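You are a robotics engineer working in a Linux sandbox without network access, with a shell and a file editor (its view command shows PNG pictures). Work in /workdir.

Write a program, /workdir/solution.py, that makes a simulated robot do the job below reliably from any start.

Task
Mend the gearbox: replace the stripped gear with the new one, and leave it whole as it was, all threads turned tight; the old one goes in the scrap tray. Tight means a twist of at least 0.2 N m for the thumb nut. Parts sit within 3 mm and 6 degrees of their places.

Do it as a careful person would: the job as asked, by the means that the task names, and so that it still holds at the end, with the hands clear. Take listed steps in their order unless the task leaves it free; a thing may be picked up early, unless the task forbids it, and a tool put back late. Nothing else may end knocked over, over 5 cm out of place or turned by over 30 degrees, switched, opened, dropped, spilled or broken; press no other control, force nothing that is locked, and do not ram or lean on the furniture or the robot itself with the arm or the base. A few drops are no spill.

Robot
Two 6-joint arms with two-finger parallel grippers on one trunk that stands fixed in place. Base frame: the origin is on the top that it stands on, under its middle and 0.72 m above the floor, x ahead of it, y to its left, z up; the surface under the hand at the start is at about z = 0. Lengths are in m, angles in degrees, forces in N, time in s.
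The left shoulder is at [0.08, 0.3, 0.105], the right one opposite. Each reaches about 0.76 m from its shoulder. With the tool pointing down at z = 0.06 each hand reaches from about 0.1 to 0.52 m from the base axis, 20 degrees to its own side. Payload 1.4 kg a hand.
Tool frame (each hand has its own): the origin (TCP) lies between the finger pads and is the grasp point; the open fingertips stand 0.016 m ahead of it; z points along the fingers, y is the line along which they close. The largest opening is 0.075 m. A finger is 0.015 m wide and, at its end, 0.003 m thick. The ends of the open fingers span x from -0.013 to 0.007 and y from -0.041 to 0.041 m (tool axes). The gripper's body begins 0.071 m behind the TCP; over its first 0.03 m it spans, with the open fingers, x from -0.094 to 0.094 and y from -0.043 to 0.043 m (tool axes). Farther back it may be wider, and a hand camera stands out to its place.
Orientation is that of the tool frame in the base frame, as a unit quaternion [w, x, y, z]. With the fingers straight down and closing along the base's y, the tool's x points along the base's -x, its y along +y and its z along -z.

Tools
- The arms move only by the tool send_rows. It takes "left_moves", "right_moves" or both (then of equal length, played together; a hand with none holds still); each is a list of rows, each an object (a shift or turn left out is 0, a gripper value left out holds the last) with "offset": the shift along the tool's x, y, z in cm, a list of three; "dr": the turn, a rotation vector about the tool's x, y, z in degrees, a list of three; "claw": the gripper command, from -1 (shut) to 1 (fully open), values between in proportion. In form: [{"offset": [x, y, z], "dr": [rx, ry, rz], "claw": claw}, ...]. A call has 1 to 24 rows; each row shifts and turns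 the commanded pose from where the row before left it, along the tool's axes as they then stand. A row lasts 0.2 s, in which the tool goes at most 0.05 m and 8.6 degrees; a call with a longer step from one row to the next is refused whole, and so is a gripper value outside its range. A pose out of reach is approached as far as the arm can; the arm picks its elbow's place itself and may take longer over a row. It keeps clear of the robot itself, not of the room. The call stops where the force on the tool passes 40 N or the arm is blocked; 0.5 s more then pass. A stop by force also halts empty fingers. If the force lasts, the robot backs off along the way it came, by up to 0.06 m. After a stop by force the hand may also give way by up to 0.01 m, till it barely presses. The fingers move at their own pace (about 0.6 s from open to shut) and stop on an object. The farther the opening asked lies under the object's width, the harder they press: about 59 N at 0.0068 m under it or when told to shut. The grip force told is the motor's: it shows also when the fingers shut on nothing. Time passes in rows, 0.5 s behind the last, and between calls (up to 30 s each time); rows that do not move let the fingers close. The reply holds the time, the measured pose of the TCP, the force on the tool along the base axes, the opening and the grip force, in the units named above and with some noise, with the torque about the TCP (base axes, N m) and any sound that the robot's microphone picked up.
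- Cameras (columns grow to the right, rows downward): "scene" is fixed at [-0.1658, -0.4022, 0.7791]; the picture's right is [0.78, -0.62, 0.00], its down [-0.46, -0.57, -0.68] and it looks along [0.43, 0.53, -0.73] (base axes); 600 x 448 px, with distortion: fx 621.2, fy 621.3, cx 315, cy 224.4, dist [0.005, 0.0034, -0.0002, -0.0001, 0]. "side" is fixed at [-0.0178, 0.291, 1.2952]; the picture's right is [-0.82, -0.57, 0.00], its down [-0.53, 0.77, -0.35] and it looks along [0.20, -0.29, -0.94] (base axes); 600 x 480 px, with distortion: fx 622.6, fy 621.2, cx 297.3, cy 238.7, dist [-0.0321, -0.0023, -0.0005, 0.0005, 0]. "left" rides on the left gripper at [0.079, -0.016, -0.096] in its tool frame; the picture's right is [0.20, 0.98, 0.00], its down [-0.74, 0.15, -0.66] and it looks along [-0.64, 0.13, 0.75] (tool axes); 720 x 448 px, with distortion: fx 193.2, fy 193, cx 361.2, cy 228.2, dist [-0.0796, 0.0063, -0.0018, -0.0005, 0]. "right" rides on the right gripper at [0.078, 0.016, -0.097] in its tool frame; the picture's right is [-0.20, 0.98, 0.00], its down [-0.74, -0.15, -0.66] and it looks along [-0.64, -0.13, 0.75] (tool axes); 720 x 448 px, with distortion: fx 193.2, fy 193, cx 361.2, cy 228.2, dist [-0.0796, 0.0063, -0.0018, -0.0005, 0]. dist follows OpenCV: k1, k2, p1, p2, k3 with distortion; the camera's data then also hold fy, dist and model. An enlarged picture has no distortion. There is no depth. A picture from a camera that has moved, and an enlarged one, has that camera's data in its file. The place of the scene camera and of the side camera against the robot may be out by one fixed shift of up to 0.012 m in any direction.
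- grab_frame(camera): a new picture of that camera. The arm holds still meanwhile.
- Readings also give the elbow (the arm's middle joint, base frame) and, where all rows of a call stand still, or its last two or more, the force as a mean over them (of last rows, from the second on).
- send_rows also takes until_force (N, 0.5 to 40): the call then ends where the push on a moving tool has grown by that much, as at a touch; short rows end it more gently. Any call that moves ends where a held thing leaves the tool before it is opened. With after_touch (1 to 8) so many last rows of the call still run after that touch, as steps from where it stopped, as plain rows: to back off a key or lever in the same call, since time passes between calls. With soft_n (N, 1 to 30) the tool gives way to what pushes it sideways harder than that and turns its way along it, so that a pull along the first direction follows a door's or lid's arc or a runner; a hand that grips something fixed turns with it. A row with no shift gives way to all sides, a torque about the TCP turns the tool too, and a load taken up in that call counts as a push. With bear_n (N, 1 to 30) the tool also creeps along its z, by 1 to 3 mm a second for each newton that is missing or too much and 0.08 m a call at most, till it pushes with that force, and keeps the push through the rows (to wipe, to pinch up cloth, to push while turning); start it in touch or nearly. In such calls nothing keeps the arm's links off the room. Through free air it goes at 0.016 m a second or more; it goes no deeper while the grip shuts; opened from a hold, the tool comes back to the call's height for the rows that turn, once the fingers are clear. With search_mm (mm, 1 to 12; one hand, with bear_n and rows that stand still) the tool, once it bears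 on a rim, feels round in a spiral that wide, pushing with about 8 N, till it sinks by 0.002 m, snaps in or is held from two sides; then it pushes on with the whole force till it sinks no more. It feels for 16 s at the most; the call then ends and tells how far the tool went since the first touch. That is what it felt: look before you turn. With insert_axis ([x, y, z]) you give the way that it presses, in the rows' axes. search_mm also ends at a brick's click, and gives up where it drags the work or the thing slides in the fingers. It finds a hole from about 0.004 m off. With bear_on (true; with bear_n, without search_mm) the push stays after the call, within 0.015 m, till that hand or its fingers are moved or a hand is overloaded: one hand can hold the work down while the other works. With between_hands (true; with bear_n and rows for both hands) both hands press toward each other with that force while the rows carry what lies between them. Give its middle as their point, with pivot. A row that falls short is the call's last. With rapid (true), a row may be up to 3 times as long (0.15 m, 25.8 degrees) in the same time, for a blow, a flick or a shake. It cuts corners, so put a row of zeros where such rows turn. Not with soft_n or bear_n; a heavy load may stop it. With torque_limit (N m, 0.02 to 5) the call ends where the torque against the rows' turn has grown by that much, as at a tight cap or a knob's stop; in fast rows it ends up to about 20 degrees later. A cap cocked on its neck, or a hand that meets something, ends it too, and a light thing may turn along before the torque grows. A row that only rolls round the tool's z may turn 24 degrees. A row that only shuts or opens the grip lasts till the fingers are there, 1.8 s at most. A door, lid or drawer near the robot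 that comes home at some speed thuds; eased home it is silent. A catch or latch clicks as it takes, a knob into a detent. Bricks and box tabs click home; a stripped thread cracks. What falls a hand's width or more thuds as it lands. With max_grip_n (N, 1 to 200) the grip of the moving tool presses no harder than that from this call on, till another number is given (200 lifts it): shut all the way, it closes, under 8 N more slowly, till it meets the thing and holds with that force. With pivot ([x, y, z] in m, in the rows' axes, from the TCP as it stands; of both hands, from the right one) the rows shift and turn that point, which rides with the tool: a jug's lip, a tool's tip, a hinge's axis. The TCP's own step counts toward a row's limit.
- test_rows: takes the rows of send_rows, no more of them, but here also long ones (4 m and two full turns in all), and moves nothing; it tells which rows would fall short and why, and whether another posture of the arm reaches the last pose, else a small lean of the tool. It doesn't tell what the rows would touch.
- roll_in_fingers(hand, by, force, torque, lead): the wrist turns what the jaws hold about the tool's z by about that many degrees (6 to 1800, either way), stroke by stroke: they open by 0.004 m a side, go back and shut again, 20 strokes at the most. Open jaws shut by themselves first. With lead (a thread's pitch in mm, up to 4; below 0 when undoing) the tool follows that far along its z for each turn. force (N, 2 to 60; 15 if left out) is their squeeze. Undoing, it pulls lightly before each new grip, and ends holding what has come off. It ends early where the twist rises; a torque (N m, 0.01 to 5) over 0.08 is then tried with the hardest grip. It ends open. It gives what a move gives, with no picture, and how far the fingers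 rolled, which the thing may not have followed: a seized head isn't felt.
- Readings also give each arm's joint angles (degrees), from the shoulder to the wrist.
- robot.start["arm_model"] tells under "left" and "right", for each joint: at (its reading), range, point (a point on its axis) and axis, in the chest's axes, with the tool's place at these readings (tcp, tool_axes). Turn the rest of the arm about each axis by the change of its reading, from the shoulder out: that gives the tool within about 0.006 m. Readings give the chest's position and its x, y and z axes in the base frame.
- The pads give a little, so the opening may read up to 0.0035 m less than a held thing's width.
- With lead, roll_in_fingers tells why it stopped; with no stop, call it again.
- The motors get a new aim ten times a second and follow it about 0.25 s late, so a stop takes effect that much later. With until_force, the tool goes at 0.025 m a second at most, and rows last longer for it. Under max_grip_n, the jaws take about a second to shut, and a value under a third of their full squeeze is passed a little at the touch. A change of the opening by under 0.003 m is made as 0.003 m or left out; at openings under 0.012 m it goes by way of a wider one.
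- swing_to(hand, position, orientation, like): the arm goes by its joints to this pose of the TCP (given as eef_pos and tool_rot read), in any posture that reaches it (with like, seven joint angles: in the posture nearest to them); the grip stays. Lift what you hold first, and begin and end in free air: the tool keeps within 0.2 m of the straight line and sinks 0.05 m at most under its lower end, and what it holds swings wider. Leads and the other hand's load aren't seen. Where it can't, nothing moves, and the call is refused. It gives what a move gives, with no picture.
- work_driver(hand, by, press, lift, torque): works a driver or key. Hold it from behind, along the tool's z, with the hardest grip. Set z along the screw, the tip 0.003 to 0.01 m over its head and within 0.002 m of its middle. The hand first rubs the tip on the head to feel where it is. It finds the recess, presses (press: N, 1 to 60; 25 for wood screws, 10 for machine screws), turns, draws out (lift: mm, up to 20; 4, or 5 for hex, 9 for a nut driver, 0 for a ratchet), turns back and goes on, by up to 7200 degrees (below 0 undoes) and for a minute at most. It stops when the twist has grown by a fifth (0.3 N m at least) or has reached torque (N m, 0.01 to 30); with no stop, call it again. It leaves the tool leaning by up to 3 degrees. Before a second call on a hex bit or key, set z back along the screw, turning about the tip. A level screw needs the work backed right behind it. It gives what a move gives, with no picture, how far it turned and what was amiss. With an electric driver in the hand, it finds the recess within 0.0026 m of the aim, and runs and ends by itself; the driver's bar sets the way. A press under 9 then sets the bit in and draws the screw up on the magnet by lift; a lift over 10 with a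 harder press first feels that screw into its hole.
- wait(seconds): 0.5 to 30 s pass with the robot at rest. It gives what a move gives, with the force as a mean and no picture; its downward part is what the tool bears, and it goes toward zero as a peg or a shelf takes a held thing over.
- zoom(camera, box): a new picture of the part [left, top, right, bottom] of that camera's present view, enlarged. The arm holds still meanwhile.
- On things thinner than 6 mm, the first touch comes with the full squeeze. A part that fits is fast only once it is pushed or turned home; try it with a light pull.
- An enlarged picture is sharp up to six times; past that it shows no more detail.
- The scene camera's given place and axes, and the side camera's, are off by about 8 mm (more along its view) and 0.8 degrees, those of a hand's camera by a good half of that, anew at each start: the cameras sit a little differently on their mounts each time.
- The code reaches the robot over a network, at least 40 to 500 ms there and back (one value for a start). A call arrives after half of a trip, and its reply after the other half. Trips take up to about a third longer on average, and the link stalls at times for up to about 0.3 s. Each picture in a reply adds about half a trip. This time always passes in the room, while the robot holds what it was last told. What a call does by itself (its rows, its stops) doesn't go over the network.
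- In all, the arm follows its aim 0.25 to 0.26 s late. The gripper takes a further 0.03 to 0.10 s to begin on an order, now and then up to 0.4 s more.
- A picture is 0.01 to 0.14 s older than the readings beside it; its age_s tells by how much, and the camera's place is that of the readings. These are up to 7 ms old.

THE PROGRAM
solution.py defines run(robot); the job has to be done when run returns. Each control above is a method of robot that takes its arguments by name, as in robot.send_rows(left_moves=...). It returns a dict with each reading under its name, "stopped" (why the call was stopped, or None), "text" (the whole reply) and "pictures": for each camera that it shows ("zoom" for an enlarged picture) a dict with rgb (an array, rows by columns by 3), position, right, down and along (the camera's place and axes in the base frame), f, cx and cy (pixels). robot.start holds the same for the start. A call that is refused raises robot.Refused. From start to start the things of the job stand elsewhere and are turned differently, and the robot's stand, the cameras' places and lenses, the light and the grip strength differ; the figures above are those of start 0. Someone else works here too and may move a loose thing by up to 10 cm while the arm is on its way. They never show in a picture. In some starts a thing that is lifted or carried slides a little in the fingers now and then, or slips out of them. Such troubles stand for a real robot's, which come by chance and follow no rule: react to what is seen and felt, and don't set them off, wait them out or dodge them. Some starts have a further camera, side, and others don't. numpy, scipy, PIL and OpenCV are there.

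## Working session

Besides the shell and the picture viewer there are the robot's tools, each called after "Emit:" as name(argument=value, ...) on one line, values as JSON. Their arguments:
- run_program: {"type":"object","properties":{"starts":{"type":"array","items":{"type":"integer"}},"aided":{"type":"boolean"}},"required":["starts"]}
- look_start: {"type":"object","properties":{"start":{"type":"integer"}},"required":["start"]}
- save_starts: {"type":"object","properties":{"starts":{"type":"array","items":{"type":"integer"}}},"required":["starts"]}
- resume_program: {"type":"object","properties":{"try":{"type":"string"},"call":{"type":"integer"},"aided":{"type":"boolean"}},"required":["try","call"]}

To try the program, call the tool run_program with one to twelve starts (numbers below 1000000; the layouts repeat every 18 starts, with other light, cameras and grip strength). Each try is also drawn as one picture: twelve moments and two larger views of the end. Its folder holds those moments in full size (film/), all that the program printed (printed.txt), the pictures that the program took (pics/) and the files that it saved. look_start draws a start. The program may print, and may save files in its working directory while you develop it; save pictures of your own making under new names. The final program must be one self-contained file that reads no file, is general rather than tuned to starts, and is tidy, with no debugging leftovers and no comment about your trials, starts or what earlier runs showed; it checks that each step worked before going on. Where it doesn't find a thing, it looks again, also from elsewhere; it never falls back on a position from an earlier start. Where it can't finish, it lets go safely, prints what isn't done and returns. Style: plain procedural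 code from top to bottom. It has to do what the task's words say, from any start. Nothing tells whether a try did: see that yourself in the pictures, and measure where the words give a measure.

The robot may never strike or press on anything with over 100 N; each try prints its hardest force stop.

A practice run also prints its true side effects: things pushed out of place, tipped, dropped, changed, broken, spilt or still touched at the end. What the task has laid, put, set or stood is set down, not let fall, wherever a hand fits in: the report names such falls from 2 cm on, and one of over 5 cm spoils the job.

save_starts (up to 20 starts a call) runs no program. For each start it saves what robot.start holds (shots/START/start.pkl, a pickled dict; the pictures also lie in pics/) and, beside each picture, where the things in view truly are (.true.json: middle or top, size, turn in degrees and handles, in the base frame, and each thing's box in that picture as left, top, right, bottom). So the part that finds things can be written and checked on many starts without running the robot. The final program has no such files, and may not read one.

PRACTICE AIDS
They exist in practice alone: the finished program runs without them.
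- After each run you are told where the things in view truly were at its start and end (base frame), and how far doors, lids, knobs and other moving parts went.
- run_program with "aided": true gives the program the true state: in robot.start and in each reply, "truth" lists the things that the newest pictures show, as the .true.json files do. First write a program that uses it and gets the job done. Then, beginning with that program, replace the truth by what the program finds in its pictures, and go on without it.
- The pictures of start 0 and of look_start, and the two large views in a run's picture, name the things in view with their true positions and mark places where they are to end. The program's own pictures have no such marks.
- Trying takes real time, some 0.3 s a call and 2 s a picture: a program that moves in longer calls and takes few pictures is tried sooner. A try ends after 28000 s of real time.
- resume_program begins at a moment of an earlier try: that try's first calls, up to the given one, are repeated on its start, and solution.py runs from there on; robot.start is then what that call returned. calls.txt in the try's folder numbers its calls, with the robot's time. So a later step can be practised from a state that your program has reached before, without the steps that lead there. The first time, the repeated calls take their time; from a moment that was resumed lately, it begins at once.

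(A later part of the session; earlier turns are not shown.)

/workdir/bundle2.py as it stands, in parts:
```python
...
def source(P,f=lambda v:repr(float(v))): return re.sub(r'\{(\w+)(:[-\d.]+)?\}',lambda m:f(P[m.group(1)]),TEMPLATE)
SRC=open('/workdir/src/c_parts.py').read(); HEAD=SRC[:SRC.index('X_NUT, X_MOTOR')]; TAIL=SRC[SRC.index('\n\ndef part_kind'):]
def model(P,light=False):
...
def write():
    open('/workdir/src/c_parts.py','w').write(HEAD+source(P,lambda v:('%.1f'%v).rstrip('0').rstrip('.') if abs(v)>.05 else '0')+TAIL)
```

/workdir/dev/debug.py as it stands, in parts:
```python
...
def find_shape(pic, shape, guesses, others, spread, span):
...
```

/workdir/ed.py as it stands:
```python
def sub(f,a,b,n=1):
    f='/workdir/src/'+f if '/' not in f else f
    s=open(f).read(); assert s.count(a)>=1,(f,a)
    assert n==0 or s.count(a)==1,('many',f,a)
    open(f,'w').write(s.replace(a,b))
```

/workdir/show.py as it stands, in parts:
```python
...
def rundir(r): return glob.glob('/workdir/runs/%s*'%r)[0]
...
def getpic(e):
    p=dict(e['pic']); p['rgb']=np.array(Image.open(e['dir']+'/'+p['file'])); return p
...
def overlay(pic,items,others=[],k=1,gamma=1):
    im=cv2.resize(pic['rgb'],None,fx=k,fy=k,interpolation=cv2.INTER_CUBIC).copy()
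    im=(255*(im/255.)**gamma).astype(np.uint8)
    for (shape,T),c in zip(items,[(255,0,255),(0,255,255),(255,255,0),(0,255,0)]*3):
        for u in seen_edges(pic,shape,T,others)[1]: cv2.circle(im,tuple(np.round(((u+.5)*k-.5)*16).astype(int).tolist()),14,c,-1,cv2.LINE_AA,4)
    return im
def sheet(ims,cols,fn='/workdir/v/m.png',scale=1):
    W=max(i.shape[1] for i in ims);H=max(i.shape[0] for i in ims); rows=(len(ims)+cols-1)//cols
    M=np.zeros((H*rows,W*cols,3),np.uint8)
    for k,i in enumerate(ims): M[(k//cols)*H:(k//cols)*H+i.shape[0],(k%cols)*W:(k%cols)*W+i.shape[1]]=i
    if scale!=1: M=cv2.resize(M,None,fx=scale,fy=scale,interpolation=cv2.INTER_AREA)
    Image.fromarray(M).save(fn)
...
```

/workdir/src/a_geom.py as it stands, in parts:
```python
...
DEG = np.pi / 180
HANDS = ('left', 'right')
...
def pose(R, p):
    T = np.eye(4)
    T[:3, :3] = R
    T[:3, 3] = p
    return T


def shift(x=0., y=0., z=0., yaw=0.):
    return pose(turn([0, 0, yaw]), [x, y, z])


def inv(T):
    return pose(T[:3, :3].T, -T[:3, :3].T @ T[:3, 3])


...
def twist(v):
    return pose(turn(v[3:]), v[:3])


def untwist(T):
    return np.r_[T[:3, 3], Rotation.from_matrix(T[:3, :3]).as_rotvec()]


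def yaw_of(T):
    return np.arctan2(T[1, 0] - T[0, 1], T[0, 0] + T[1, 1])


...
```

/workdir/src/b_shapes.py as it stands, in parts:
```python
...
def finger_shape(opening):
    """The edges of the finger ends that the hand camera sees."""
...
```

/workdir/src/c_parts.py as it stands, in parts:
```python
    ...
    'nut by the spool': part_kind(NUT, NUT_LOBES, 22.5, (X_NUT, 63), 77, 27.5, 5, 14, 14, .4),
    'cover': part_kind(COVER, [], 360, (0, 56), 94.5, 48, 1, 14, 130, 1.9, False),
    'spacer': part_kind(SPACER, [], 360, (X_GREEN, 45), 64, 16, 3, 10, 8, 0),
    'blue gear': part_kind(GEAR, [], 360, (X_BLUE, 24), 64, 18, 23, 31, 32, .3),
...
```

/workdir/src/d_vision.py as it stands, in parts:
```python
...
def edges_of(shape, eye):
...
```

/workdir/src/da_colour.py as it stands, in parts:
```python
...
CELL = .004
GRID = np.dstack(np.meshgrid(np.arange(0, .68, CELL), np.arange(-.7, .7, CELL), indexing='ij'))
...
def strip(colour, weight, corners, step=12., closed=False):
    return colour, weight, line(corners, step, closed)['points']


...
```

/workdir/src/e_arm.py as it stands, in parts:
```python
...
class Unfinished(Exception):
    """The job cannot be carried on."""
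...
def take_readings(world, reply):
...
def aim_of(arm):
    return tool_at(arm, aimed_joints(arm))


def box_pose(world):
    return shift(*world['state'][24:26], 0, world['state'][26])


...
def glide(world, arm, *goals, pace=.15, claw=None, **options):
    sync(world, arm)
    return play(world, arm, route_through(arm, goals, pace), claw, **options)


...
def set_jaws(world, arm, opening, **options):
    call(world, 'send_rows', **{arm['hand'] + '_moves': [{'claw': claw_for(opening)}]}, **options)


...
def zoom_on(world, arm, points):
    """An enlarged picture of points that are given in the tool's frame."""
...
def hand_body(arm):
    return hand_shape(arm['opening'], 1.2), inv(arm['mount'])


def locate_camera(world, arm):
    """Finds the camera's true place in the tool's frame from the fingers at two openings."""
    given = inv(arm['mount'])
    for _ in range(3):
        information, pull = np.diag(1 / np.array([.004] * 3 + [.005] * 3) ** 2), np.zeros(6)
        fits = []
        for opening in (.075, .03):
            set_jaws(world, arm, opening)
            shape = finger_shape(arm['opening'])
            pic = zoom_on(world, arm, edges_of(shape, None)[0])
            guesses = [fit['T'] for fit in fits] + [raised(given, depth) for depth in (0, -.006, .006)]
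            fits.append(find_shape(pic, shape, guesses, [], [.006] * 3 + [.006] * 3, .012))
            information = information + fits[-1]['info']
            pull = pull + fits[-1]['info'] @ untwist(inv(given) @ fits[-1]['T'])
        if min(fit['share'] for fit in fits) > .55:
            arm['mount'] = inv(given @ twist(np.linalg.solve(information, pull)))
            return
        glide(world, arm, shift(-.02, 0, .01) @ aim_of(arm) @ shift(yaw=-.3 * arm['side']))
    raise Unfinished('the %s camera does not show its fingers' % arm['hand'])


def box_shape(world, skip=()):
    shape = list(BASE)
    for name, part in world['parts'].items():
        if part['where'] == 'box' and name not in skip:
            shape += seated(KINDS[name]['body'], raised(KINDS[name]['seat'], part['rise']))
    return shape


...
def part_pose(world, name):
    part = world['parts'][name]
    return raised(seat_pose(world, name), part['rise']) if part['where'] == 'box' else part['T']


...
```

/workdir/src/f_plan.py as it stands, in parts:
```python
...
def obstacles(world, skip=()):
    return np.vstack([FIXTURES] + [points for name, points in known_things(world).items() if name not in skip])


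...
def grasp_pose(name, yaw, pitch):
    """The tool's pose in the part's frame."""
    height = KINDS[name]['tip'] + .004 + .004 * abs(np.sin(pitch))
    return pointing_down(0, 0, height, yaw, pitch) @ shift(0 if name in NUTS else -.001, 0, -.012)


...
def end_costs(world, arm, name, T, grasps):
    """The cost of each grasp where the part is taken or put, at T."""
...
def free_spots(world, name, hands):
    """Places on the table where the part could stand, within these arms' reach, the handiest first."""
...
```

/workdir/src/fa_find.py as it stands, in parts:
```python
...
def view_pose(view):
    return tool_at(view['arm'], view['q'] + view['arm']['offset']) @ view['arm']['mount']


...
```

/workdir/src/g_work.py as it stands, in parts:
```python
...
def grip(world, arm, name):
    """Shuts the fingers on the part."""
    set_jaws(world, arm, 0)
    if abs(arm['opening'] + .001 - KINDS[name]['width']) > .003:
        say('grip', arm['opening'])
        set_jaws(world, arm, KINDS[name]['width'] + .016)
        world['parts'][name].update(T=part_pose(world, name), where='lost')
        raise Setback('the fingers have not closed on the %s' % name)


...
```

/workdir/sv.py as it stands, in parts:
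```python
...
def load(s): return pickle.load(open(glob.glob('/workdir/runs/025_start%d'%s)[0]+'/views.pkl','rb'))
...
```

```bash
cd /workdir && mkdir -p old/v5 && cp src/*.py old/v5/ && cat > t4.py <<'EOF'
exec(open('show.py').read().split("if __name__")[0])
import time
rng=np.random.default_rng(0)
def fit_fingers(shots, given):
    ray = given[:3, 3] / np.linalg.norm(given[:3, 3])
    guesses = [shift(*ray * depth) @ given for depth in (0, -.007, .007, -.014, .014)]
    for span in (.018, .002):
        fits = [find_shape(pic, shape, guesses, [], [.01] * 3 + [.006] * 3, span) for pic, shape in shots]
        guesses = [pose(given[:3, :3], fit['T'][:3, 3]) for fit in fits]
    return fits
bad=0;N=0
for r in ['036_start87','036_start86','036_start88','032_start79','032_start78','032_start84','036_start92']:
    F=[e for e in fits(r) if e['fit']=='locate_camera']
    for a,b in zip(F[::2],F[1::2]):
        shots=[(getpic(e),e['shape']) for e in (a,b)]
        true=b['T'] if b['share']>.7 else None
        for k in range(4):
            given=a['guess'] if k==0 or true is None else pose(a['guess'][:3,:3],true[:3,3]+rng.normal(size=3)*.008)
            t=time.time(); f=fit_fingers(shots,given)
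            print(r,a['n'],(given[:3,3]-b['T'][:3,3])*1000,'%.2f %.2f'%(f[0]['share'],f[1]['share']),'agree %.1f'%(1000*np.linalg.norm(f[0]['T'][:3,3]-f[1]['T'][:3,3])),'err',(f[1]['T'][:3,3]-b['T'][:3,3])*1000,'%.1fs'%(time.time()-t))
            if true is None: break
EOF
python3 t4.py
```

```text
036_start87 4 [  1.36  -2.47 -15.54] 0.93 0.85 agree 0.6 err [-0.01  0.01  0.03] 0.2s
036_start87 4 [ 1.01 -1.06  5.12] 0.93 0.85 agree 0.6 err [-0.01  0.01  0.03] 0.2s
036_start87 4 [ 0.84 -4.29  2.89] 0.93 0.85 agree 0.6 err [-0.01  0.01  0.03] 0.2s
036_start87 4 [10.43  7.58 -5.63] 0.93 0.85 agree 0.6 err [-0.01  0.01  0.03] 0.2s
036_start87 9 [  1.32  -3.91 -11.68] 0.91 0.84 agree 0.2 err [-0.08 -1.37  3.41] 0.2s
036_start87 14 [  1.34  -2.51 -15.02] 0.92 0.81 agree 0.2 err [-0.01  0.    0.11] 0.2s
036_start87 14 [-10.12  -4.99   0.33] 0.92 0.81 agree 0.2 err [-0.01  0.    0.11] 0.2s
036_start87 14 [-18.6   -1.75  -9.97] 0.39 0.31 agree 25.0 err [-1.66  5.98  5.73] 0.2s
036_start87 14 [-5.86 -4.35 -2.53] 0.92 0.81 agree 0.2 err [-0.01  0.    0.11] 0.2s
036_start87 20 [-0.27 -2.3   6.13] 0.89 0.77 agree 0.3 err [-0.   -0.   -0.01] 0.2s
036_start87 20 [ 3.29  8.34 -1.03] 0.89 0.77 agree 0.3 err [-0.   -0.   -0.01] 0.2s
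036_start87 20 [10.93 -5.32  2.81] 0.89 0.77 agree 0.3 err [-0.   -0.   -0.01] 0.2s
036_start87 20 [ 7.23  0.75 -5.95] 0.89 0.77 agree 0.3 err [-0.   -0.   -0.01] 0.2s
036_start86 4 [  0.15   1.74 -10.49] 0.91 0.84 agree 0.7 err [-0.01  0.04 -0.02] 0.2s
036_start86 4 [-7.37 -3.66  1.76] 0.91 0.84 agree 0.7 err [-0.01  0.04 -0.02] 0.2s
036_start86 4 [-8.08 -1.67 -1.27] 0.91 0.84 agree 0.7 err [-0.01  0.04 -0.02] 0.2s
036_start86 4 [4.33 1.72 2.84] 0.91 0.84 agree 0.7 err [-0.01  0.04 -0.02] 0.2s
036_start86 10 [ 1.93 -0.22 11.8 ] 0.89 0.82 agree 0.1 err [0.02 0.01 0.03] 0.2s
036_start86 10 [-5.23 -1.04  6.27] 0.89 0.82 agree 0.1 err [0.02 0.01 0.03] 0.2s
036_start86 10 [ 11.95 -10.07  12.11] 0.89 0.82 agree 0.1 err [0.02 0.01 0.03] 0.2s
036_start86 10 [10.77  6.25  2.12] 0.89 0.82 agree 0.1 err [0.02 0.01 0.03] 0.2s
036_start88 4 [ -2.02  -1.05 -10.37] 0.90 0.82 agree 0.3 err [ 0.   -0.02  0.16] 0.2s
036_start88 4 [-2.51 11.66 15.68] 0.90 0.82 agree 0.3 err [-0.   -0.02  0.16] 0.2s
036_start88 4 [14.41 10.52  2.86] 0.90 0.82 agree 0.3 err [-0.   -0.02  0.16] 0.2s
036_start88 4 [-9.67 -0.04  5.25] 0.90 0.82 agree 0.3 err [-0.   -0.02  0.16] 0.2s
036_start88 10 [ 1.37  0.96 -7.14] 0.90 0.79 agree 0.3 err [-0.   -0.    0.01] 0.2s
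036_start88 10 [-10.31   3.16   3.44] 0.90 0.79 agree 0.3 err [-0.   -0.    0.01] 0.2s
036_start88 10 [ 5.57 -9.47 -5.29] 0.90 0.79 agree 0.3 err [-0.   -0.    0.01] 0.2s
036_start88 10 [-3.49 -9.36 13.91] 0.90 0.79 agree 0.3 err [-0.   -0.    0.01] 0.2s
032_start79 4 [-3.98  1.72 -7.14] 0.90 0.83 agree 0.4 err [-0.01  0.04 -0.17] 0.2s
032_start79 4 [-3.97  2.63 -2.07] 0.90 0.83 agree 0.4 err [-0.01  0.04 -0.17] 0.2s
032_start79 4 [12.67 10.56  5.07] 0.90 0.83 agree 0.4 err [-0.01  0.04 -0.17] 0.2s
032_start79 4 [-17.63   0.42   5.47] 0.48 0.33 agree 4.8 err [-1.93 -1.45 14.68] 0.2s
032_start79 10 [ 1.93 -5.19 10.97] 0.90 0.76 agree 0.2 err [-0.01 -0.02  0.15] 0.2s
032_start79 10 [ 8.03 -4.94 14.58] 0.90 0.76 agree 0.2 err [-0.   -0.01  0.1 ] 0.2s
032_start79 10 [-10.56  -5.29   7.48] 0.90 0.76 agree 0.2 err [-0.01 -0.02  0.15] 0.2s
032_start79 10 [ 0.39 16.02  1.51] 0.90 0.76 agree 0.2 err [-0.   -0.01  0.09] 0.2s
032_start78 4 [-2.58 -2.73  2.18] 0.91 0.80 agree 0.6 err [ 0.    0.04 -0.11] 0.3s
032_start78 4 [-5.07 -3.02 -8.73] 0.91 0.80 agree 0.6 err [ 0.    0.04 -0.11] 0.2s
032_start78 4 [-10.22   5.04   4.65] 0.91 0.80 agree 0.6 err [ 0.    0.05 -0.12] 0.2s
032_start78 4 [10.36 -6.04 13.51] 0.91 0.80 agree 0.6 err [ 0.    0.05 -0.12] 0.2s
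032_start78 10 [ 7.65  3.61 -1.46] 0.88 0.83 agree 1.1 err [ 0.04  0.1  -0.14] 0.3s
032_start78 10 [-2.3  12.6  -3.46] 0.88 0.83 agree 1.1 err [ 0.04  0.1  -0.15] 0.2s
032_start78 10 [-5.88  2.    8.25] 0.88 0.83 agree 1.0 err [ 0.04  0.1  -0.14] 0.2s
032_start78 10 [  1.29  -4.68 -10.73] 0.88 0.83 agree 1.1 err [ 0.04  0.1  -0.15] 0.2s
032_start84 4 [-0.95 -3.89  1.76] 0.91 0.84 agree 0.6 err [-0.01  0.01  0.  ] 0.2s
032_start84 4 [-11.21   4.02   7.92] 0.91 0.84 agree 0.6 err [-0.01  0.01  0.  ] 0.2s
032_start84 4 [-1.31 -8.59  6.98] 0.91 0.84 agree 0.6 err [-0.01  0.01  0.  ] 0.2s
032_start84 4 [-10.24  -5.7    4.97] 0.91 0.84 agree 0.6 err [-0.01  0.01  0.  ] 0.2s
032_start84 10 [ 3.92 -4.59  2.23] 0.92 0.81 agree 0.8 err [ 0.01  0.   -0.07] 0.2s
032_start84 10 [-18.     3.09  -4.65] 0.92 0.81 agree 0.8 err [ 0.01  0.   -0.07] 0.2s
032_start84 10 [ 0.87 -0.61  1.62] 0.92 0.81 agree 0.8 err [ 0.01  0.   -0.06] 0.2s
032_start84 10 [ 5.55 -6.07 11.37] 0.92 0.81 agree 0.8 err [ 0.01  0.   -0.06] 0.2s
036_start92 4 [-5.32 -7.07  0.19] 0.90 0.83 agree 0.7 err [-0.    0.01 -0.03] 0.2s
036_start92 4 [5.81 6.75 9.32] 0.90 0.83 agree 0.7 err [-0.    0.01 -0.03] 0.1s
036_start92 4 [6.3  6.75 0.6 ] 0.90 0.83 agree 0.7 err [-0.    0.01 -0.03] 0.2s
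036_start92 4 [-11.41  -1.08  -6.16] 0.90 0.83 agree 0.7 err [-0.    0.01 -0.03] 0.2s
036_start92 10 [ 4.72 -2.56 -1.95] 0.91 0.84 agree 0.8 err [ 0.01  0.03 -0.06] 0.3s
036_start92 10 [-11.38   2.07  -4.55] 0.91 0.84 agree 0.8 err [ 0.01  0.03 -0.06] 0.2s
036_start92 10 [-8.24 -8.34  2.15] 0.91 0.84 agree 0.8 err [ 0.01  0.03 -0.06] 0.2s
036_start92 10 [ 2.87 10.58 -0.11] 0.91 0.84 agree 0.8 err [ 0.01  0.03 -0.06] 0.2s
```

```bash
cd /workdir && cat > /tmp/e1.py <<'EOF'
from ed import sub
s=open('src/e_arm.py').read()
a=s.index("def locate_camera"); b=s.index("def box_shape")
s=s[:a]+'''def locate_camera(world, arm):
    """Finds the camera's true place in the tool's frame from the fingers at two openings."""
    given = inv(arm['mount'])
    ray = given[:3, 3] / np.linalg.norm(given[:3, 3])
    for _ in range(4):
        shots = []
        for opening in (.075, .03):
            set_jaws(world, arm, opening)
            shape = finger_shape(arm['opening'])
            shots.append((zoom_on(world, arm, edges_of(shape, None)[0]), shape))
        guesses = [shift(*ray * depth + [side, 0, 0]) @ given
                   for side in (0, -.012, .012) for depth in (0, -.007, .007, -.014, .014)]
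        for span in (.018, .002):
            fits = [find_shape(pic, shape, guesses, [], [.01] * 3 + [.006] * 3, span) for pic, shape in shots]
            guesses = [pose(given[:3, :3], fit['T'][:3, 3]) for fit in fits]
        if min(fit['share'] for fit in fits) > .62 and np.linalg.norm(guesses[0] - guesses[1]) < .002:
            information = np.diag(1 / np.array([.006] * 3 + [.005] * 3) ** 2) + sum(fit['info'] for fit in fits)
            pull = sum(fit['info'] @ untwist(inv(given) @ fit['T']) for fit in fits)
            arm['mount'] = inv(given @ twist(np.linalg.solve(information, pull)))
            return
        glide(world, arm, shift(-.02, 0, .01) @ aim_of(arm) @ shift(yaw=-.3 * arm['side']))
    raise Unfinished('the %s camera does not show its fingers' % arm['hand'])


'''+s[b:]
open('src/e_arm.py','w').write(s)
EOF
PYTHONPATH=. python3 /tmp/e1.py; cat ed.py; grep -h "grip" runs/036_*/trace.txt | grep -v regrip | head; python3 - <<'EOF'
import pickle,glob,numpy as np,collections
D=collections.defaultdict(list)
for d in sorted(glob.glob('/workdir/runs/036_*')+glob.glob('/workdir/runs/032_*')+glob.glob('/workdir/runs/028_*')):
    try: L=pickle.load(open(d+'/log.pkl','rb'))
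    except Exception as e: print(d,e); continue
    marks=[(int(l.split()[0][1:]),l.split('=====')[1].strip()) for l in open(d+'/trace.txt') if '=====' in l]
    for e in L:
        if 'call' in e and e['call']=='send_rows':
            for h in ('left','right'):
                m=e['args'].get(h+'_moves')
                if m and len(m)==1 and m[0].get('claw')==-1:
                    nm=[x for n,x in marks if n<=e['n']][-1]
                    D[nm].append(e['reply'][h+'_opening']*1000)
for k,v in D.items(): print(k,len(v),np.percentile(v,[0,2,10,50,90,98,100]).round(1))
EOF
```

```text
def sub(f,a,b,n=1):
    f='/workdir/src/'+f if '/' not in f else f
    s=open(f).read(); assert s.count(a)>=1,(f,a)
    assert n==0 or s.count(a)==1,('many',f,a)
    open(f,'w').write(s.replace(a,b))
[415 677s] grip 0.0
/workdir/runs/032_start74 [Errno 2] No such file or directory: '/workdir/runs/032_start74/log.pkl'
spool table 22 [40.9 40.9 40.9 41.2 41.4 41.5 41.5]
motor table 21 [32.9 32.9 32.9 33.1 33.2 33.3 33.3]
collar table 20 [22.6 22.6 22.7 22.8 23.1 23.2 23.2]
nut by the motor table 184 [26.2 26.3 26.4 26.6 27.  27.1 27.1]
nut by the spool table 205 [26.2 26.4 26.5 26.7 27.  27.1 27.1]
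cover table 19 [47.5 47.5 47.6 47.7 47.9 48.  48. ]
spacer table 21 [ 0.   5.9 14.7 14.8 16.6 16.7 16.7]
blue gear table 16 [16.6 16.6 16.6 16.7 16.8 16.9 16.9]
stripped gear tray 17 [16.6 16.6 16.7 16.8 16.9 17.  17. ]
new gear box 16 [16.6 16.6 16.6 16.8 16.9 17.  17. ]
blue gear box 16 [16.6 16.6 16.6 16.8 17.  17.  17. ]
spacer box 16 [14.6 14.6 14.7 14.7 14.8 15.  15. ]
cover box 26 [ 0.   0.   0.  47.6 47.7 47.8 47.9]
nut by the motor box 190 [16.3 26.2 26.4 26.6 27.  27.1 27.1]
nut by the spool box 183 [26.2 26.3 26.5 26.7 27.  27.  27.1]
collar box 14 [22.6 22.6 22.7 22.9 23.  23.1 23.2]
motor box 15 [32.9 32.9 33.  33.1 33.3 33.3 33.3]
spool box 12 [40.9 40.9 40.9 41.  41.3 41.4 41.4]
```

```bash
cd /workdir && python3 - <<'EOF'
from ed import sub
sub('g_work.py',"KINDS[name]['width']) > .003:","KINDS[name]['width']) > .0014:")
sub('c_parts.py',"94.5, 48, 1, 14, 130","94.5, 48.6, 1, 14, 130")
sub('c_parts.py',"64, 16, 3, 10, 8, 0)","64, 15.8, 3.5, 10, 8, 0)")
EOF
grep -v "fit \|search" runs/036_start86/trace.txt | cut -c1-170 | tail -30; cat runs/036_start86/printed.txt | head; cat plansim.py
```

```text
[22 31s] send_rows  right hand out of reach, approached as far as the arm can: row 7 (row 7: joint 4 at its end (1 is at the shoulder); short by 0.009 m and 1.0 degrees)
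[36 59s] travel 64.55511599321179 [ 200. -400.  180.]
[47 103s] ===== spool table
[47 103s] CHECKPOINT spool table
[47 103s] PARK spool right 11.71190419902224 [ 240. -208.] 0.0
[48 135s] travel 38.97743239647494 [200. 400. 180.]
[50 142s] travel 8.838860847025948 [ 354.85 -225.1   188.8 ]
[52 145s] reach spool 0.032 [ -1.18   1.93 -58.03  -1.94  -0.87   0.03]
[54 148s] reach spool 0.032 [ 1.31  0.86  1.28  0.09  0.09 -0.22]
[56 150s] reach spool 0 [ 2.25 -0.86  1.03  0.31  0.29  0.  ]
[59 156s] send_rows  heard: pop
[59 156s] draw spool 0.011 [ 1.36 -0.42  8.8  -0.23 -0.29 -0.31] [-1.5  0.3 -1.8]
[60 157s] draw spool 0.011 [ 1.    0.13 20.38 -0.14 -0.37 -0.23] [-2.7 -0.2 -4.3]
[61 158s] draw spool 0.011 [ 1.24  0.75 29.86 -0.08 -0.33 -0.33] [ 1.1  0.3 -0.6]
[63 160s] travel 8.616291775885113 [ 239.82 -207.71  207.83]
[68 174s] down 0.003 -0.21527835862781772 [-0.4 -0.2  5.7]
[69 175s] down 0.007 -0.5406434639045159 [-0.4  0.   8.9]
[73 179s] ===== motor table
[73 179s] CHECKPOINT motor table
[77 186s] travel 76.65742578976311 [200. 400. 180.]
[79 189s] travel 18.166613797771465 [ 200. -400.  180.]
Stopped: no hand can take the motor to a free place. Not done: motor to the table, collar to the table, nut by the motor to the table, nut by the spool to the table, cover to the table, spacer to the table, blue gear to the table, stripped gear to the tray, new gear to the box, blue gear to the box, spacer to the box, cover to the box, nut by the motor to the box, nut by the spool to the box, collar to the box, motor to the box, spool to the box.
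"""offline planning on the true layouts"""
exec(open('/workdir/show.py').read().split("if __name__")[0])
from lay import truth
import time
def say(*a): pass
LEAF={4:(.52,-.108,-92),8:(.58,-.1,-90),9:(.538,.025,-93)}
def true_world(s):
    class R: start=pickle.load(open('/workdir/shots/%d/start.pkl'%s,'rb'))
    w=new_world(R); t=truth(s); P=lambda n: shift(*t[n]['centre'][:2],0,t[n]['yaw']*DEG)
    w['state'][24:]=*t['gearbox base']['centre'][:2],t['gearbox base']['yaw']*DEG; w['gearbox']='found'
    w['tray']=P('scrap tray'); w['leaflet']=(shift(*LEAF[s][:2],0,LEAF[s][2]*DEG) if s in LEAF else P('leaflet'))@shift(0,-.0965)
    w['parts']['new gear'].update(where='table',T=P('gear'))
    w['free']=(np.abs(GRID[...,1])<.56)&(GRID[...,0]>.06)&(GRID[...,0]<.6)
    return w
def draw(w,extra):
    im=np.full((260,600,3),235,np.uint8); px=lambda p:(int(300-p[1]*450),int(255-p[0]*450))
    for p in np.vstack([obstacles(w)]+extra): cv2.circle(im,px(p),1,(0,0,int(min(255,p[2]*2000))),-1)
    return im
ims=[]
for s in map(int,sys.argv[1:]):
    w=true_world(s); t0=time.time(); out=[]; extra=[]
    f=lambda n,c,a,G:'%s %s%.0f/%d'%(n.split()[-1][:3] if n[:3]=='nut' else n[:4],a['hand'][0].upper() if a else '-',c,round(np.degrees(np.arcsin(-G[2,0]))) if a else 0)
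    w['kept for cover']=None
    hold={n:w['parts'][n]['where'] for n in list(KINDS)[:5]}
    for n in hold: w['parts'][n]['where']='lost'
    w['kept for cover']=plan_parking(w,'cover')[3]
    for n in hold: w['parts'][n]['where']='box'
    for n in list(KINDS)[:8]:
        c,a,G,spot=plan_parking(w,n); out.append(f(n,c,a,G))
        if n in NUTS and a: out[-1]+='(%d)'%(np.ptp(stroke_of(w,a,n))/DEG)
        if a: w['parts'][n].update(where='table',T=spot)
        if n=='cover': w['kept for cover']=None
    for n,goal in (('stripped gear',raised(w['tray'],.004)),('new gear',seat_pose(w,'new gear'))):
        c,a,G=plan_move(w,n,part_pose(w,n),goal); out.append(f(n,c,a,G))
        if c>25:
            c,a,G,spot=plan_parking(w,n,goal); out.append('via:'+f(n,c,a,G))
            if a: extra.append(apply(spot,circle(.03,.2)))
        if n[0]=='s': w['parts'][n].update(where='table',T=goal)
    print(s,' | '.join(out),'%.0fs'%(time.time()-t0),flush=True)
    ims.append(draw(w,extra)); cv2.putText(ims[-1],str(s),(5,20),0,.7,(255,0,0),2)
sheet(ims,3,'/workdir/v/plan%s.png'%sys.argv[1],scale=.75)
```

```bash
cd /workdir && cat > t5.py <<'EOF'
exec(open('show.py').read().split("if __name__")[0])
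def say(*a): pass
w=pickle.load(open('runs/036_start86/ck73.pkl','rb'))
L=pickle.load(open('runs/036_start86/log.pkl','rb'))
for e in L:
    if 'reply' in e and e['reply'].get('truth'):
        for t in e['reply']['truth']:
            if t['name'] in ('leaflet','gearbox base','scrap tray','gear'): print(e['n'],t['name'],t.get('centre'),t.get('yaw'))
        if e['n']>30: break
print(w['leaflet'][:2,3],yaw_of(w['leaflet'])/DEG,(w['leaflet']@shift(0,.0965))[:2,3],box_pose(w)[:2,3],yaw_of(box_pose(w))/DEG)
print(part_pose(w,'motor')[:3,3])
for h in HANDS:
    print(h,[(round(c,1),T[:2,3]) for c,T in free_spots(w,'motor',[h])])
    yaws=np.arange(0,360,10)*DEG
    for pitch in (0,12,-12,20,-20,28,-28):
        print(pitch,np.minimum(end_costs(w,w['arms'][h],'motor',part_pose(w,'motor'),[grasp_pose('motor',y,pitch*DEG) for y in yaws]),999).astype(int))
im=np.dstack([w['free']*200]*3).astype(np.uint8)
for p in obstacles(w):
    i,j=np.round((p[:2]-GRID[0,0])/CELL).astype(int)
    if 0<=i<im.shape[0] and 0<=j<im.shape[1]: im[i,j]=(255,0,int(min(255,p[2]*1000)))
sheet([cv2.resize(im[::-1,::-1],None,fx=3,fy=3,interpolation=cv2.INTER_NEAREST)],1)
EOF
python3 t5.py | tail -32
```

```text
29 gear [0.233, -0.08, 0.016] 77.0
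29 scrap tray None -87.0
29 scrap tray [0.324, 0.26, 0.015] -87.0
29 leaflet [0.599, -0.03, 0.133] -93.0
30 gearbox base [0.375, -0.167, 0.038] -104.0
30 gear [0.233, -0.08, 0.016] 77.0
30 scrap tray None -87.0
30 scrap tray [0.324, 0.26, 0.015] -87.0
30 leaflet [0.599, -0.03, 0.133] -93.0
31 gearbox base [0.375, -0.167, 0.038] -104.0
31 gear [0.233, -0.08, 0.016] 77.0
31 scrap tray None -87.0
31 scrap tray [0.324, 0.26, 0.015] -87.0
31 leaflet [0.599, -0.03, 0.133] -93.0
[0.43 0.08] -131.0 [0.5  0.01] [ 0.36 -0.17] -103.80277070562167
[ 0.38 -0.1   0.03]
left [(np.float64(3.0), array([0.3, 0.1])), (np.float64(3.5), array([0.29, 0.07])), (np.float64(3.7), array([0.32, 0.13])), (np.float64(4.8), array([0.32, 0.08])), (np.float64(5.2), array([0.26, 0.04])), (np.float64(5.3), array([0.35, 0.1 ])), (np.float64(5.5), array([0.36, 0.14])), (np.float64(5.7), array([0.29, 0.14]))]
0 [127 136 999 999 999 999 999 999 999 138 130 120 110 100  90  81  72  64  74 118 171 999 999 999 999 999 193 138  89 999  67  76  86  97 107 117]
12 [ 82  81 999 999 999 999 999 999 999  80  80  82  84  86  89  92  96 100 119 158 206 257 310 364 332 279 226 176 132 103  97  93  90  88  85  84]
-12 [172 190 999 999 999 999 999 999 999 999 178 159 137 115  93  71 999 999 999  90 999 999 999 999 999 999 999 999 999 999 999 999  84 107 129 151]
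20 [999 999 999 999 999 999 999 999 999 999 999 999  66  76  88 100 112 124 148 187 233 283 333 999 355 303 253 205 162 130 116 105  93  82  71 999]
-20 [200 999 999 999 999 999 999 999 999 999 209 183 154 125  95  65 999 999 999  80 140 199 259 999 999 224 164 104 999 999 999 999  83 113 143 172]
28 [999 999 999 999 999 999 999 999 999 999 999 999 999  67  88 108 128 148 177 216 262 310 999 999 999 330 281 234 191 157 136 116  96  76 999 999]
-28 [999 999 999 999 999 999 999 999 999 999 999 205 170 134  97 999 999 999 999  75 136 196 256 316 281 220 160 100 999 999 999 999  82 119 156 192]
right [(np.float64(3.7), array([ 0.31, -0.4 ])), (np.float64(3.7), array([ 0.26, -0.39])), (np.float64(3.7), array([ 0.4, -0.4])), (np.float64(3.7), array([ 0.36, -0.41])), (np.float64(4.0), array([ 0.29, -0.42])), (np.float64(4.0), array([ 0.38, -0.44])), (np.float64(4.0), array([ 0.34, -0.44])), (np.float64(4.1), array([ 0.24, -0.41]))]
0 [ 81 999 999 999 999 999 999 999 999 999 999 999 999 999 999 999 999 999 999 999 999 999 999 999 999 999 999  65 120 175 229 999 999 244 190 136]
12 [110 999 999 999 999 999 999 999 999 999 999 999 999 999 999 999 999 999 999 999 999 999 999 999 999 999 999  94 146 198 249 999 999 999 212 161]
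-12 [999 999 999 999 999 999 999 999 999 999 999  68  75  78  79  76  71 999 999 999 999 999 999 999 999 999 999 999  99 157 214 271 285 229 172 115]
20 [133  84 999 999 999 999 999 999 999 999 999 999 999 999 999 999 999 999 999 999 999 999 999 999 999 999  71 119 168 218 267 316 329 281 232 183]
-20 [999 999 999 999 999 999 999 999  64  83  99 112 122 127 128 124 115 103  87  69 999 999 999 999 999 999 999 999  88 147 206 264 279 221 162 104]
28 [160 112  69 999 999 999 999 999 999 999 999 999 999 999 999 999 999 999 999 999 999 999 999 999 999 999 100 146 194 242 290 337 999 303 256 208]
-28 [999 999 999 999 999 999 999  66  93 118 139 156 168 175 176 171 159 143 123  99  72 999 999 999 999 999 999 999  79 139 199 259 274 214 155  95]
```

View /workdir/v/m.png

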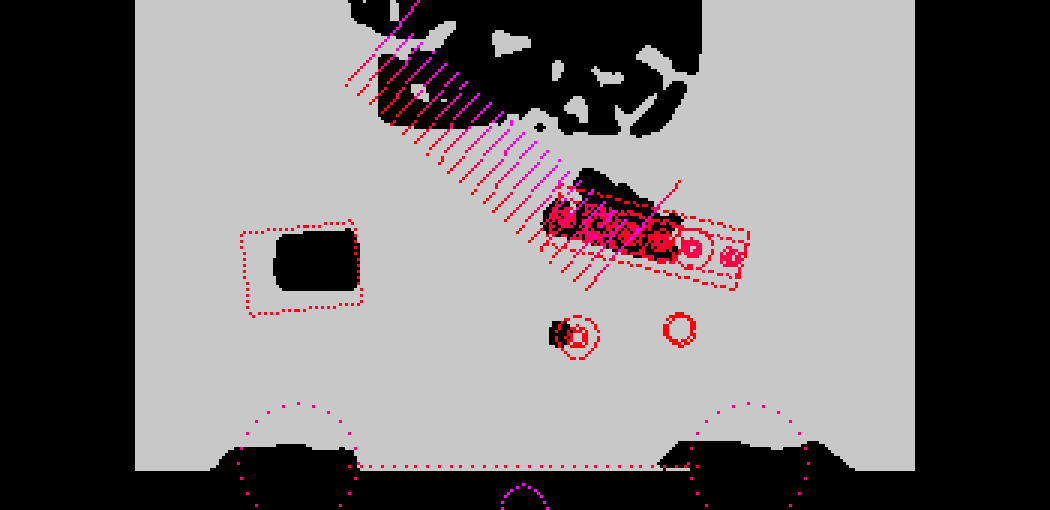

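```bash
cd /workdir && head -50 runs/036_start86/trace.txt | cut -c1-170; ls runs/036_start86/*.png | head -30 | xargs -n1 basename | tr '\n' ' '; python3 - <<'EOF'
exec(open('/workdir/show.py').read().split("if __name__")[0])
w=pickle.load(open('runs/036_start86/ck47.pkl','rb'))
for h,a in w['arms'].items(): print(h,a['offset']/DEG)
EOF
```

```text
[4 4s]   fit locate_camera p4 share 0.91 good 134 [-5.36  0.92  8.38  0.11  0.35  0.04]
[6 6s]   fit locate_camera p6 share 0.85 good 125 [-0.12  0.08  0.68 -0.1   0.11  0.02]
[10 12s]   fit locate_camera p10 share 0.89 good 126 [ 7.67 -0.34 -9.16  0.53  0.18 -0.57]
[12 14s]   fit locate_camera p12 share 0.83 good 120 [ 0.14  0.01  0.11  0.08  0.06 -0.09]
[22 31s] send_rows  right hand out of reach, approached as far as the arm can: row 7 (row 7: joint 4 at its end (1 is at the shoulder); short by 0.009 m and 1.0 degrees)
[26 39s]   search gearbox p21 0.65 [ 376. -176.] 255
[26 39s]   search gearbox p23 0.61 [ 380. -160.] 255
[26 39s]   search gearbox p25 0.47 [ 372. -160.] 265
[28 47s]   search gearbox p28 0.64 [ 380. -164.] 255
[29 47s]   fit look_at_box p29 share 0.72 good 842 [-0.99  1.41  4.82  1.89  0.73  0.97]
[32 52s]   fit look_at_box p32 share 0.76 good 658 [-0.47  0.01  0.22 -0.11  0.11  0.03]
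[35 56s]   fit look_at_box p35 share 0.74 good 845 [ 1.36  2.2  -0.38  0.2  -0.04 -0.4 ]
[36 59s] travel 64.55511599321179 [ 200. -400.  180.]
[39 65s]   search gearbox p39 0.45 [ 576. -240.] 300
[42 68s]   fit look_at_box p42 share 0.14 good 219 [ 7.26  1.16  0.5  -0.96 -0.04  0.14]
[42 68s]   fit look_at_box p42 share 0.27 good 400 [  4.43  10.87 -28.28  -1.46  -1.27  -2.56]
[42 68s]   fit look_at_box p42 share 0.28 good 420 [-1.8   6.8  -4.11 -0.24  0.86  7.33]
[42 68s]   fit look_at_box p42 share 0.30 good 410 [-34.04 -20.47  11.02   2.29  -0.81   3.9 ]
[42 68s]   search gearbox p41 0.48 [484. -48.] 340
[43 68s]   fit look_at_box p43 share 0.19 good 155 [-0.22  5.53 -4.46 -1.47 -0.45  0.18]
[43 68s]   fit look_at_box p43 share 0.27 good 181 [ -8.78 -27.58   5.85   2.54   2.72   8.18]
[43 68s]   fit look_at_box p43 share 0.35 good 344 [ 13.36 -29.25  -1.36   1.5    2.02  -3.64]
[43 68s]   fit look_at_box p43 share 0.36 good 344 [-20.39  -1.94  -2.1    0.24  -0.22   6.08]
[44 68s]   fit look_at_box p44 share 0.21 good 173 [-8.62 -7.34  6.3  -1.27  0.77  0.96]
[44 68s]   fit look_at_box p44 share 0.41 good 162 [-20.96   1.12  22.42 -10.15   3.33  10.28]
[44 68s]   fit look_at_box p44 share 0.43 good 175 [-22.75   4.34  23.59 -10.64   3.16   9.19]
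[47 103s]   fit look_at_box p47 share 0.15 good 201 [ 0.83  0.32 -3.32  1.19 -0.53 -0.63]
[47 103s]   fit look_at_box p47 share 0.25 good 321 [  8.94  -7.51 -29.08   1.02  -2.    -0.83]
[47 103s]   fit look_at_box p47 share 0.29 good 376 [ 2.11  8.62 -8.25 -0.98  1.32  7.65]
[47 103s]   fit look_at_box p47 share 0.31 good 394 [-44.49 -11.02   2.49  -2.43   0.48   6.48]
[47 103s]   search gearbox p46 0.41 [552. 144.] 160
[47 103s]   search leaflet p14 0.70 [516. 168.] -113
[47 103s]   search leaflet p16 0.61 [ 584. -376.] -104
[47 103s]   search leaflet p18 0.67 [656. 356.] -92
[47 103s]   search leaflet p21 0.61 [500. -40.] -92
[47 103s]   search leaflet p23 0.72 [508. -16.] -86
[47 103s]   search leaflet p28 0.72 [496. -40.] -86
[47 103s]   search leaflet p34 0.70 [504. -32.] -92
[47 103s]   search leaflet p39 0.76 [428.  76.] -131
[47 103s]   search leaflet p41 0.69 [500. 120.] -140
[47 103s]   search leaflet p46 0.61 [504. -84.] -74
[47 103s]   search tray p14 0.82 [296. 256.] 96
[47 103s]   search tray p16 0.84 [320. 296.] 96
[47 103s]   search tray p18 0.80 [308. 284.] 96
[47 103s]   search tray p23 0.82 [316. 244.] 84
[47 103s]   search tray p25 0.74 [316. 236.] 90
[47 103s]   search tray p31 0.86 [316. 248.] 90
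[47 103s]   search tray p41 0.80 [340. 300.] 90
[47 103s]   search new gear p16 0.90 [220. -32.] 0
[47 103s]   search new gear p18 0.84 [220. -16.] 0
film.png p0004.png p0006.png p0010.png p0012.png p0014.png p0016.png p0018.png p0021.png p0023.png p0025.png p0028.png p0029.png p0031.png p0032.png p0034.png p0035.png p0039.png p0041.png p0042.png p0043.png p0044.png p0046.png p0047.png p0052.png p0054.png p0056.png p0062.png p0066.png p0073.png left [0. 0. 0. 0. 0. 0.]
right [-0.06  0.4  -0.08  1.67 -0.06 -0.29]
```

```bash
cd /workdir && python3 - <<'EOF'
exec(open('/workdir/show.py').read().split("if __name__")[0])
d='runs/036_start86/'
L=pickle.load(open(d+'log.pkl','rb'))
F=fits('036_start86')
ims=[np.array(Image.open(d+'p%04d.png'%n)) for n in (16,39,41)]
e=[e for e in F if e['pic']['n']==42][0]
ims.append(overlay(getpic(e),[(e['shape'],e['guess'])]))
sheet(ims,2)
EOF
```

```text
(no output)
```

View /workdir/v/m.png

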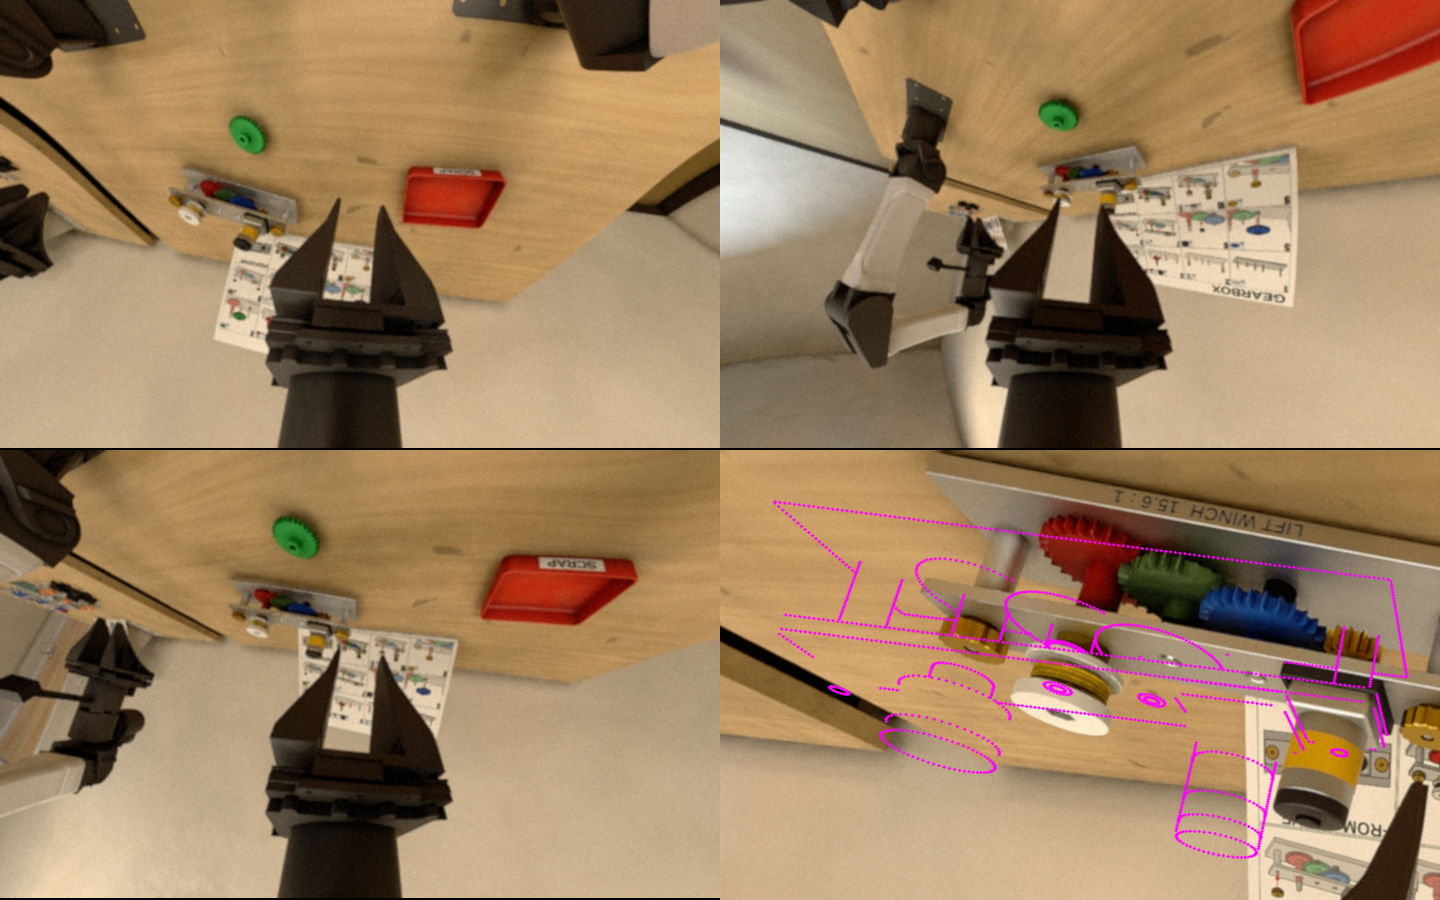

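```bash
cd /workdir && cat > t6.py <<'EOF'
exec(open('show.py').read().split("if __name__")[0])
import time,os
def say(*a): pass
rng=np.random.default_rng(0)
def frames(r):
    """survey full frames as views, with the world at the first checkpoint"""
    d=rundir(r); L=pickle.load(open(d+'/log.pkl','rb'))
    n0=min(int(f.split('ck')[-1][:-4]) for f in glob.glob(d+'/ck*.pkl'))
    w=pickle.load(open(d+'/ck%d.pkl'%n0,'rb')); views=[]
    for a in w['arms'].values(): a.setdefault('barred',[])
    for e in L:
        if e['n']>n0: break
        if 'call' not in e: continue
        if 'left_joint angles' in e['reply']: take_readings(w,e['reply'])
        if e['call']=='grab_frame':
            arm=w['arms'][e['args']['camera']]
            pic={k:v for k,v in arm['lens'].items() if k not in ('tones','grain','colours')}; pic['rgb']=np.array(Image.open(d+'/p%04d.png'%e['n'])); pic['n']=e['n']
            views.append({'pic':pic,'arm':arm,'q':arm['q'].copy(),'hiding':[hand_body(arm)]})
    return w,views
if __name__=='__main__':
  for r in sys.argv[1:]:
    w,views=frames(r); shape=box_shape(w); out=[]
    for v in views[6:]:
        exp=inv(view_pose(v))@box_pose(w)
        base=find_shape(v['pic'],shape,[exp],v['hiding'],[.05]*3+[.1]*3,.09)
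        ok=0
        for k in range(6):
            g=twist(np.r_[rng.normal(size=3)*.004,rng.normal(size=3)*3.5*DEG])@base['T']
            t=time.time(); f=find_shape(v['pic'],shape,[g],v['hiding'],[.05]*3+[.1]*3,.09); t=time.time()-t
            ok+=np.linalg.norm(f['T'][:3,3]-base['T'][:3,3])<.02
        out.append('p%d %.2f off %.0f ok %d'%(v['pic']['n'],base['share'],1000*np.linalg.norm(base['T'][:3,3]-exp[:3,3]),ok))
    print(r,' | '.join(out),'%.1fs'%t)
EOF
python3 t6.py 036_start86 036_start88 036_start89 036_start90 036_start91 036_start92 036_start93 032_start72 032_start73 032_start77 032_start78 032_start79
```

```text
036_start86 p28 0.65 off 1 ok 6 | p31 0.66 off 1 ok 6 | p34 0.67 off 1 ok 6 | p39 0.52 off 56 ok 6 | p41 0.51 off 52 ok 6 | p46 0.52 off 58 ok 6 0.6s
036_start88 p28 0.69 off 2 ok 5 | p31 0.66 off 2 ok 6 | p34 0.72 off 2 ok 6 | p40 0.56 off 3 ok 6 | p43 0.58 off 3 ok 6 | p46 0.55 off 3 ok 6 0.7s
036_start89 p28 0.70 off 2 ok 6 | p31 0.78 off 2 ok 6 | p34 0.69 off 1 ok 6 | p39 0.66 off 6 ok 6 | p42 0.61 off 6 ok 6 | p45 0.70 off 3 ok 5 0.5s
036_start90 p28 0.65 off 4 ok 6 | p31 0.62 off 3 ok 6 | p34 0.66 off 2 ok 6 | p39 0.58 off 3 ok 6 | p42 0.60 off 2 ok 6 | p45 0.63 off 2 ok 6 0.5s
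036_start91 p28 0.75 off 2 ok 6 | p30 0.80 off 1 ok 6 | p33 0.72 off 2 ok 6 | p38 0.57 off 4 ok 6 | p41 0.52 off 4 ok 6 | p44 0.67 off 3 ok 6 0.5s
036_start92 p28 0.68 off 2 ok 6 | p30 0.66 off 1 ok 6 | p33 0.76 off 1 ok 6 | p38 0.70 off 3 ok 6 | p41 0.73 off 4 ok 6 | p44 0.63 off 1 ok 6 0.5s
036_start93 p28 0.68 off 2 ok 6 | p31 0.73 off 1 ok 6 | p34 0.64 off 1 ok 6 | p39 0.66 off 1 ok 6 | p42 0.68 off 4 ok 6 | p45 0.68 off 1 ok 6 0.6s
032_start72 p28 0.52 off 5 ok 6 | p31 0.55 off 4 ok 6 | p34 0.56 off 2 ok 6 | p39 0.63 off 4 ok 6 | p42 0.65 off 2 ok 6 | p45 0.65 off 2 ok 6 0.5s
032_start73 p28 0.68 off 2 ok 6 | p31 0.73 off 1 ok 6 | p34 0.66 off 2 ok 6 | p39 0.64 off 4 ok 6 | p42 0.63 off 3 ok 6 | p45 0.76 off 2 ok 5 0.5s
032_start77 p28 0.69 off 2 ok 6 | p31 0.68 off 1 ok 6 | p34 0.72 off 1 ok 5 | p40 0.64 off 1 ok 6 | p43 0.63 off 1 ok 6 | p46 0.71 off 0 ok 6 0.5s
032_start78 p28 0.57 off 2 ok 6 | p31 0.65 off 2 ok 6 | p34 0.59 off 1 ok 6 | p39 0.76 off 2 ok 6 | p42 0.71 off 2 ok 6 | p45 0.82 off 1 ok 6 0.4s
032_start79 p28 0.73 off 1 ok 6 | p31 0.75 off 1 ok 6 | p34 0.69 off 1 ok 6 | p39 0.69 off 3 ok 6 | p42 0.65 off 2 ok 6 | p45 0.71 off 1 ok 6 0.5s
```

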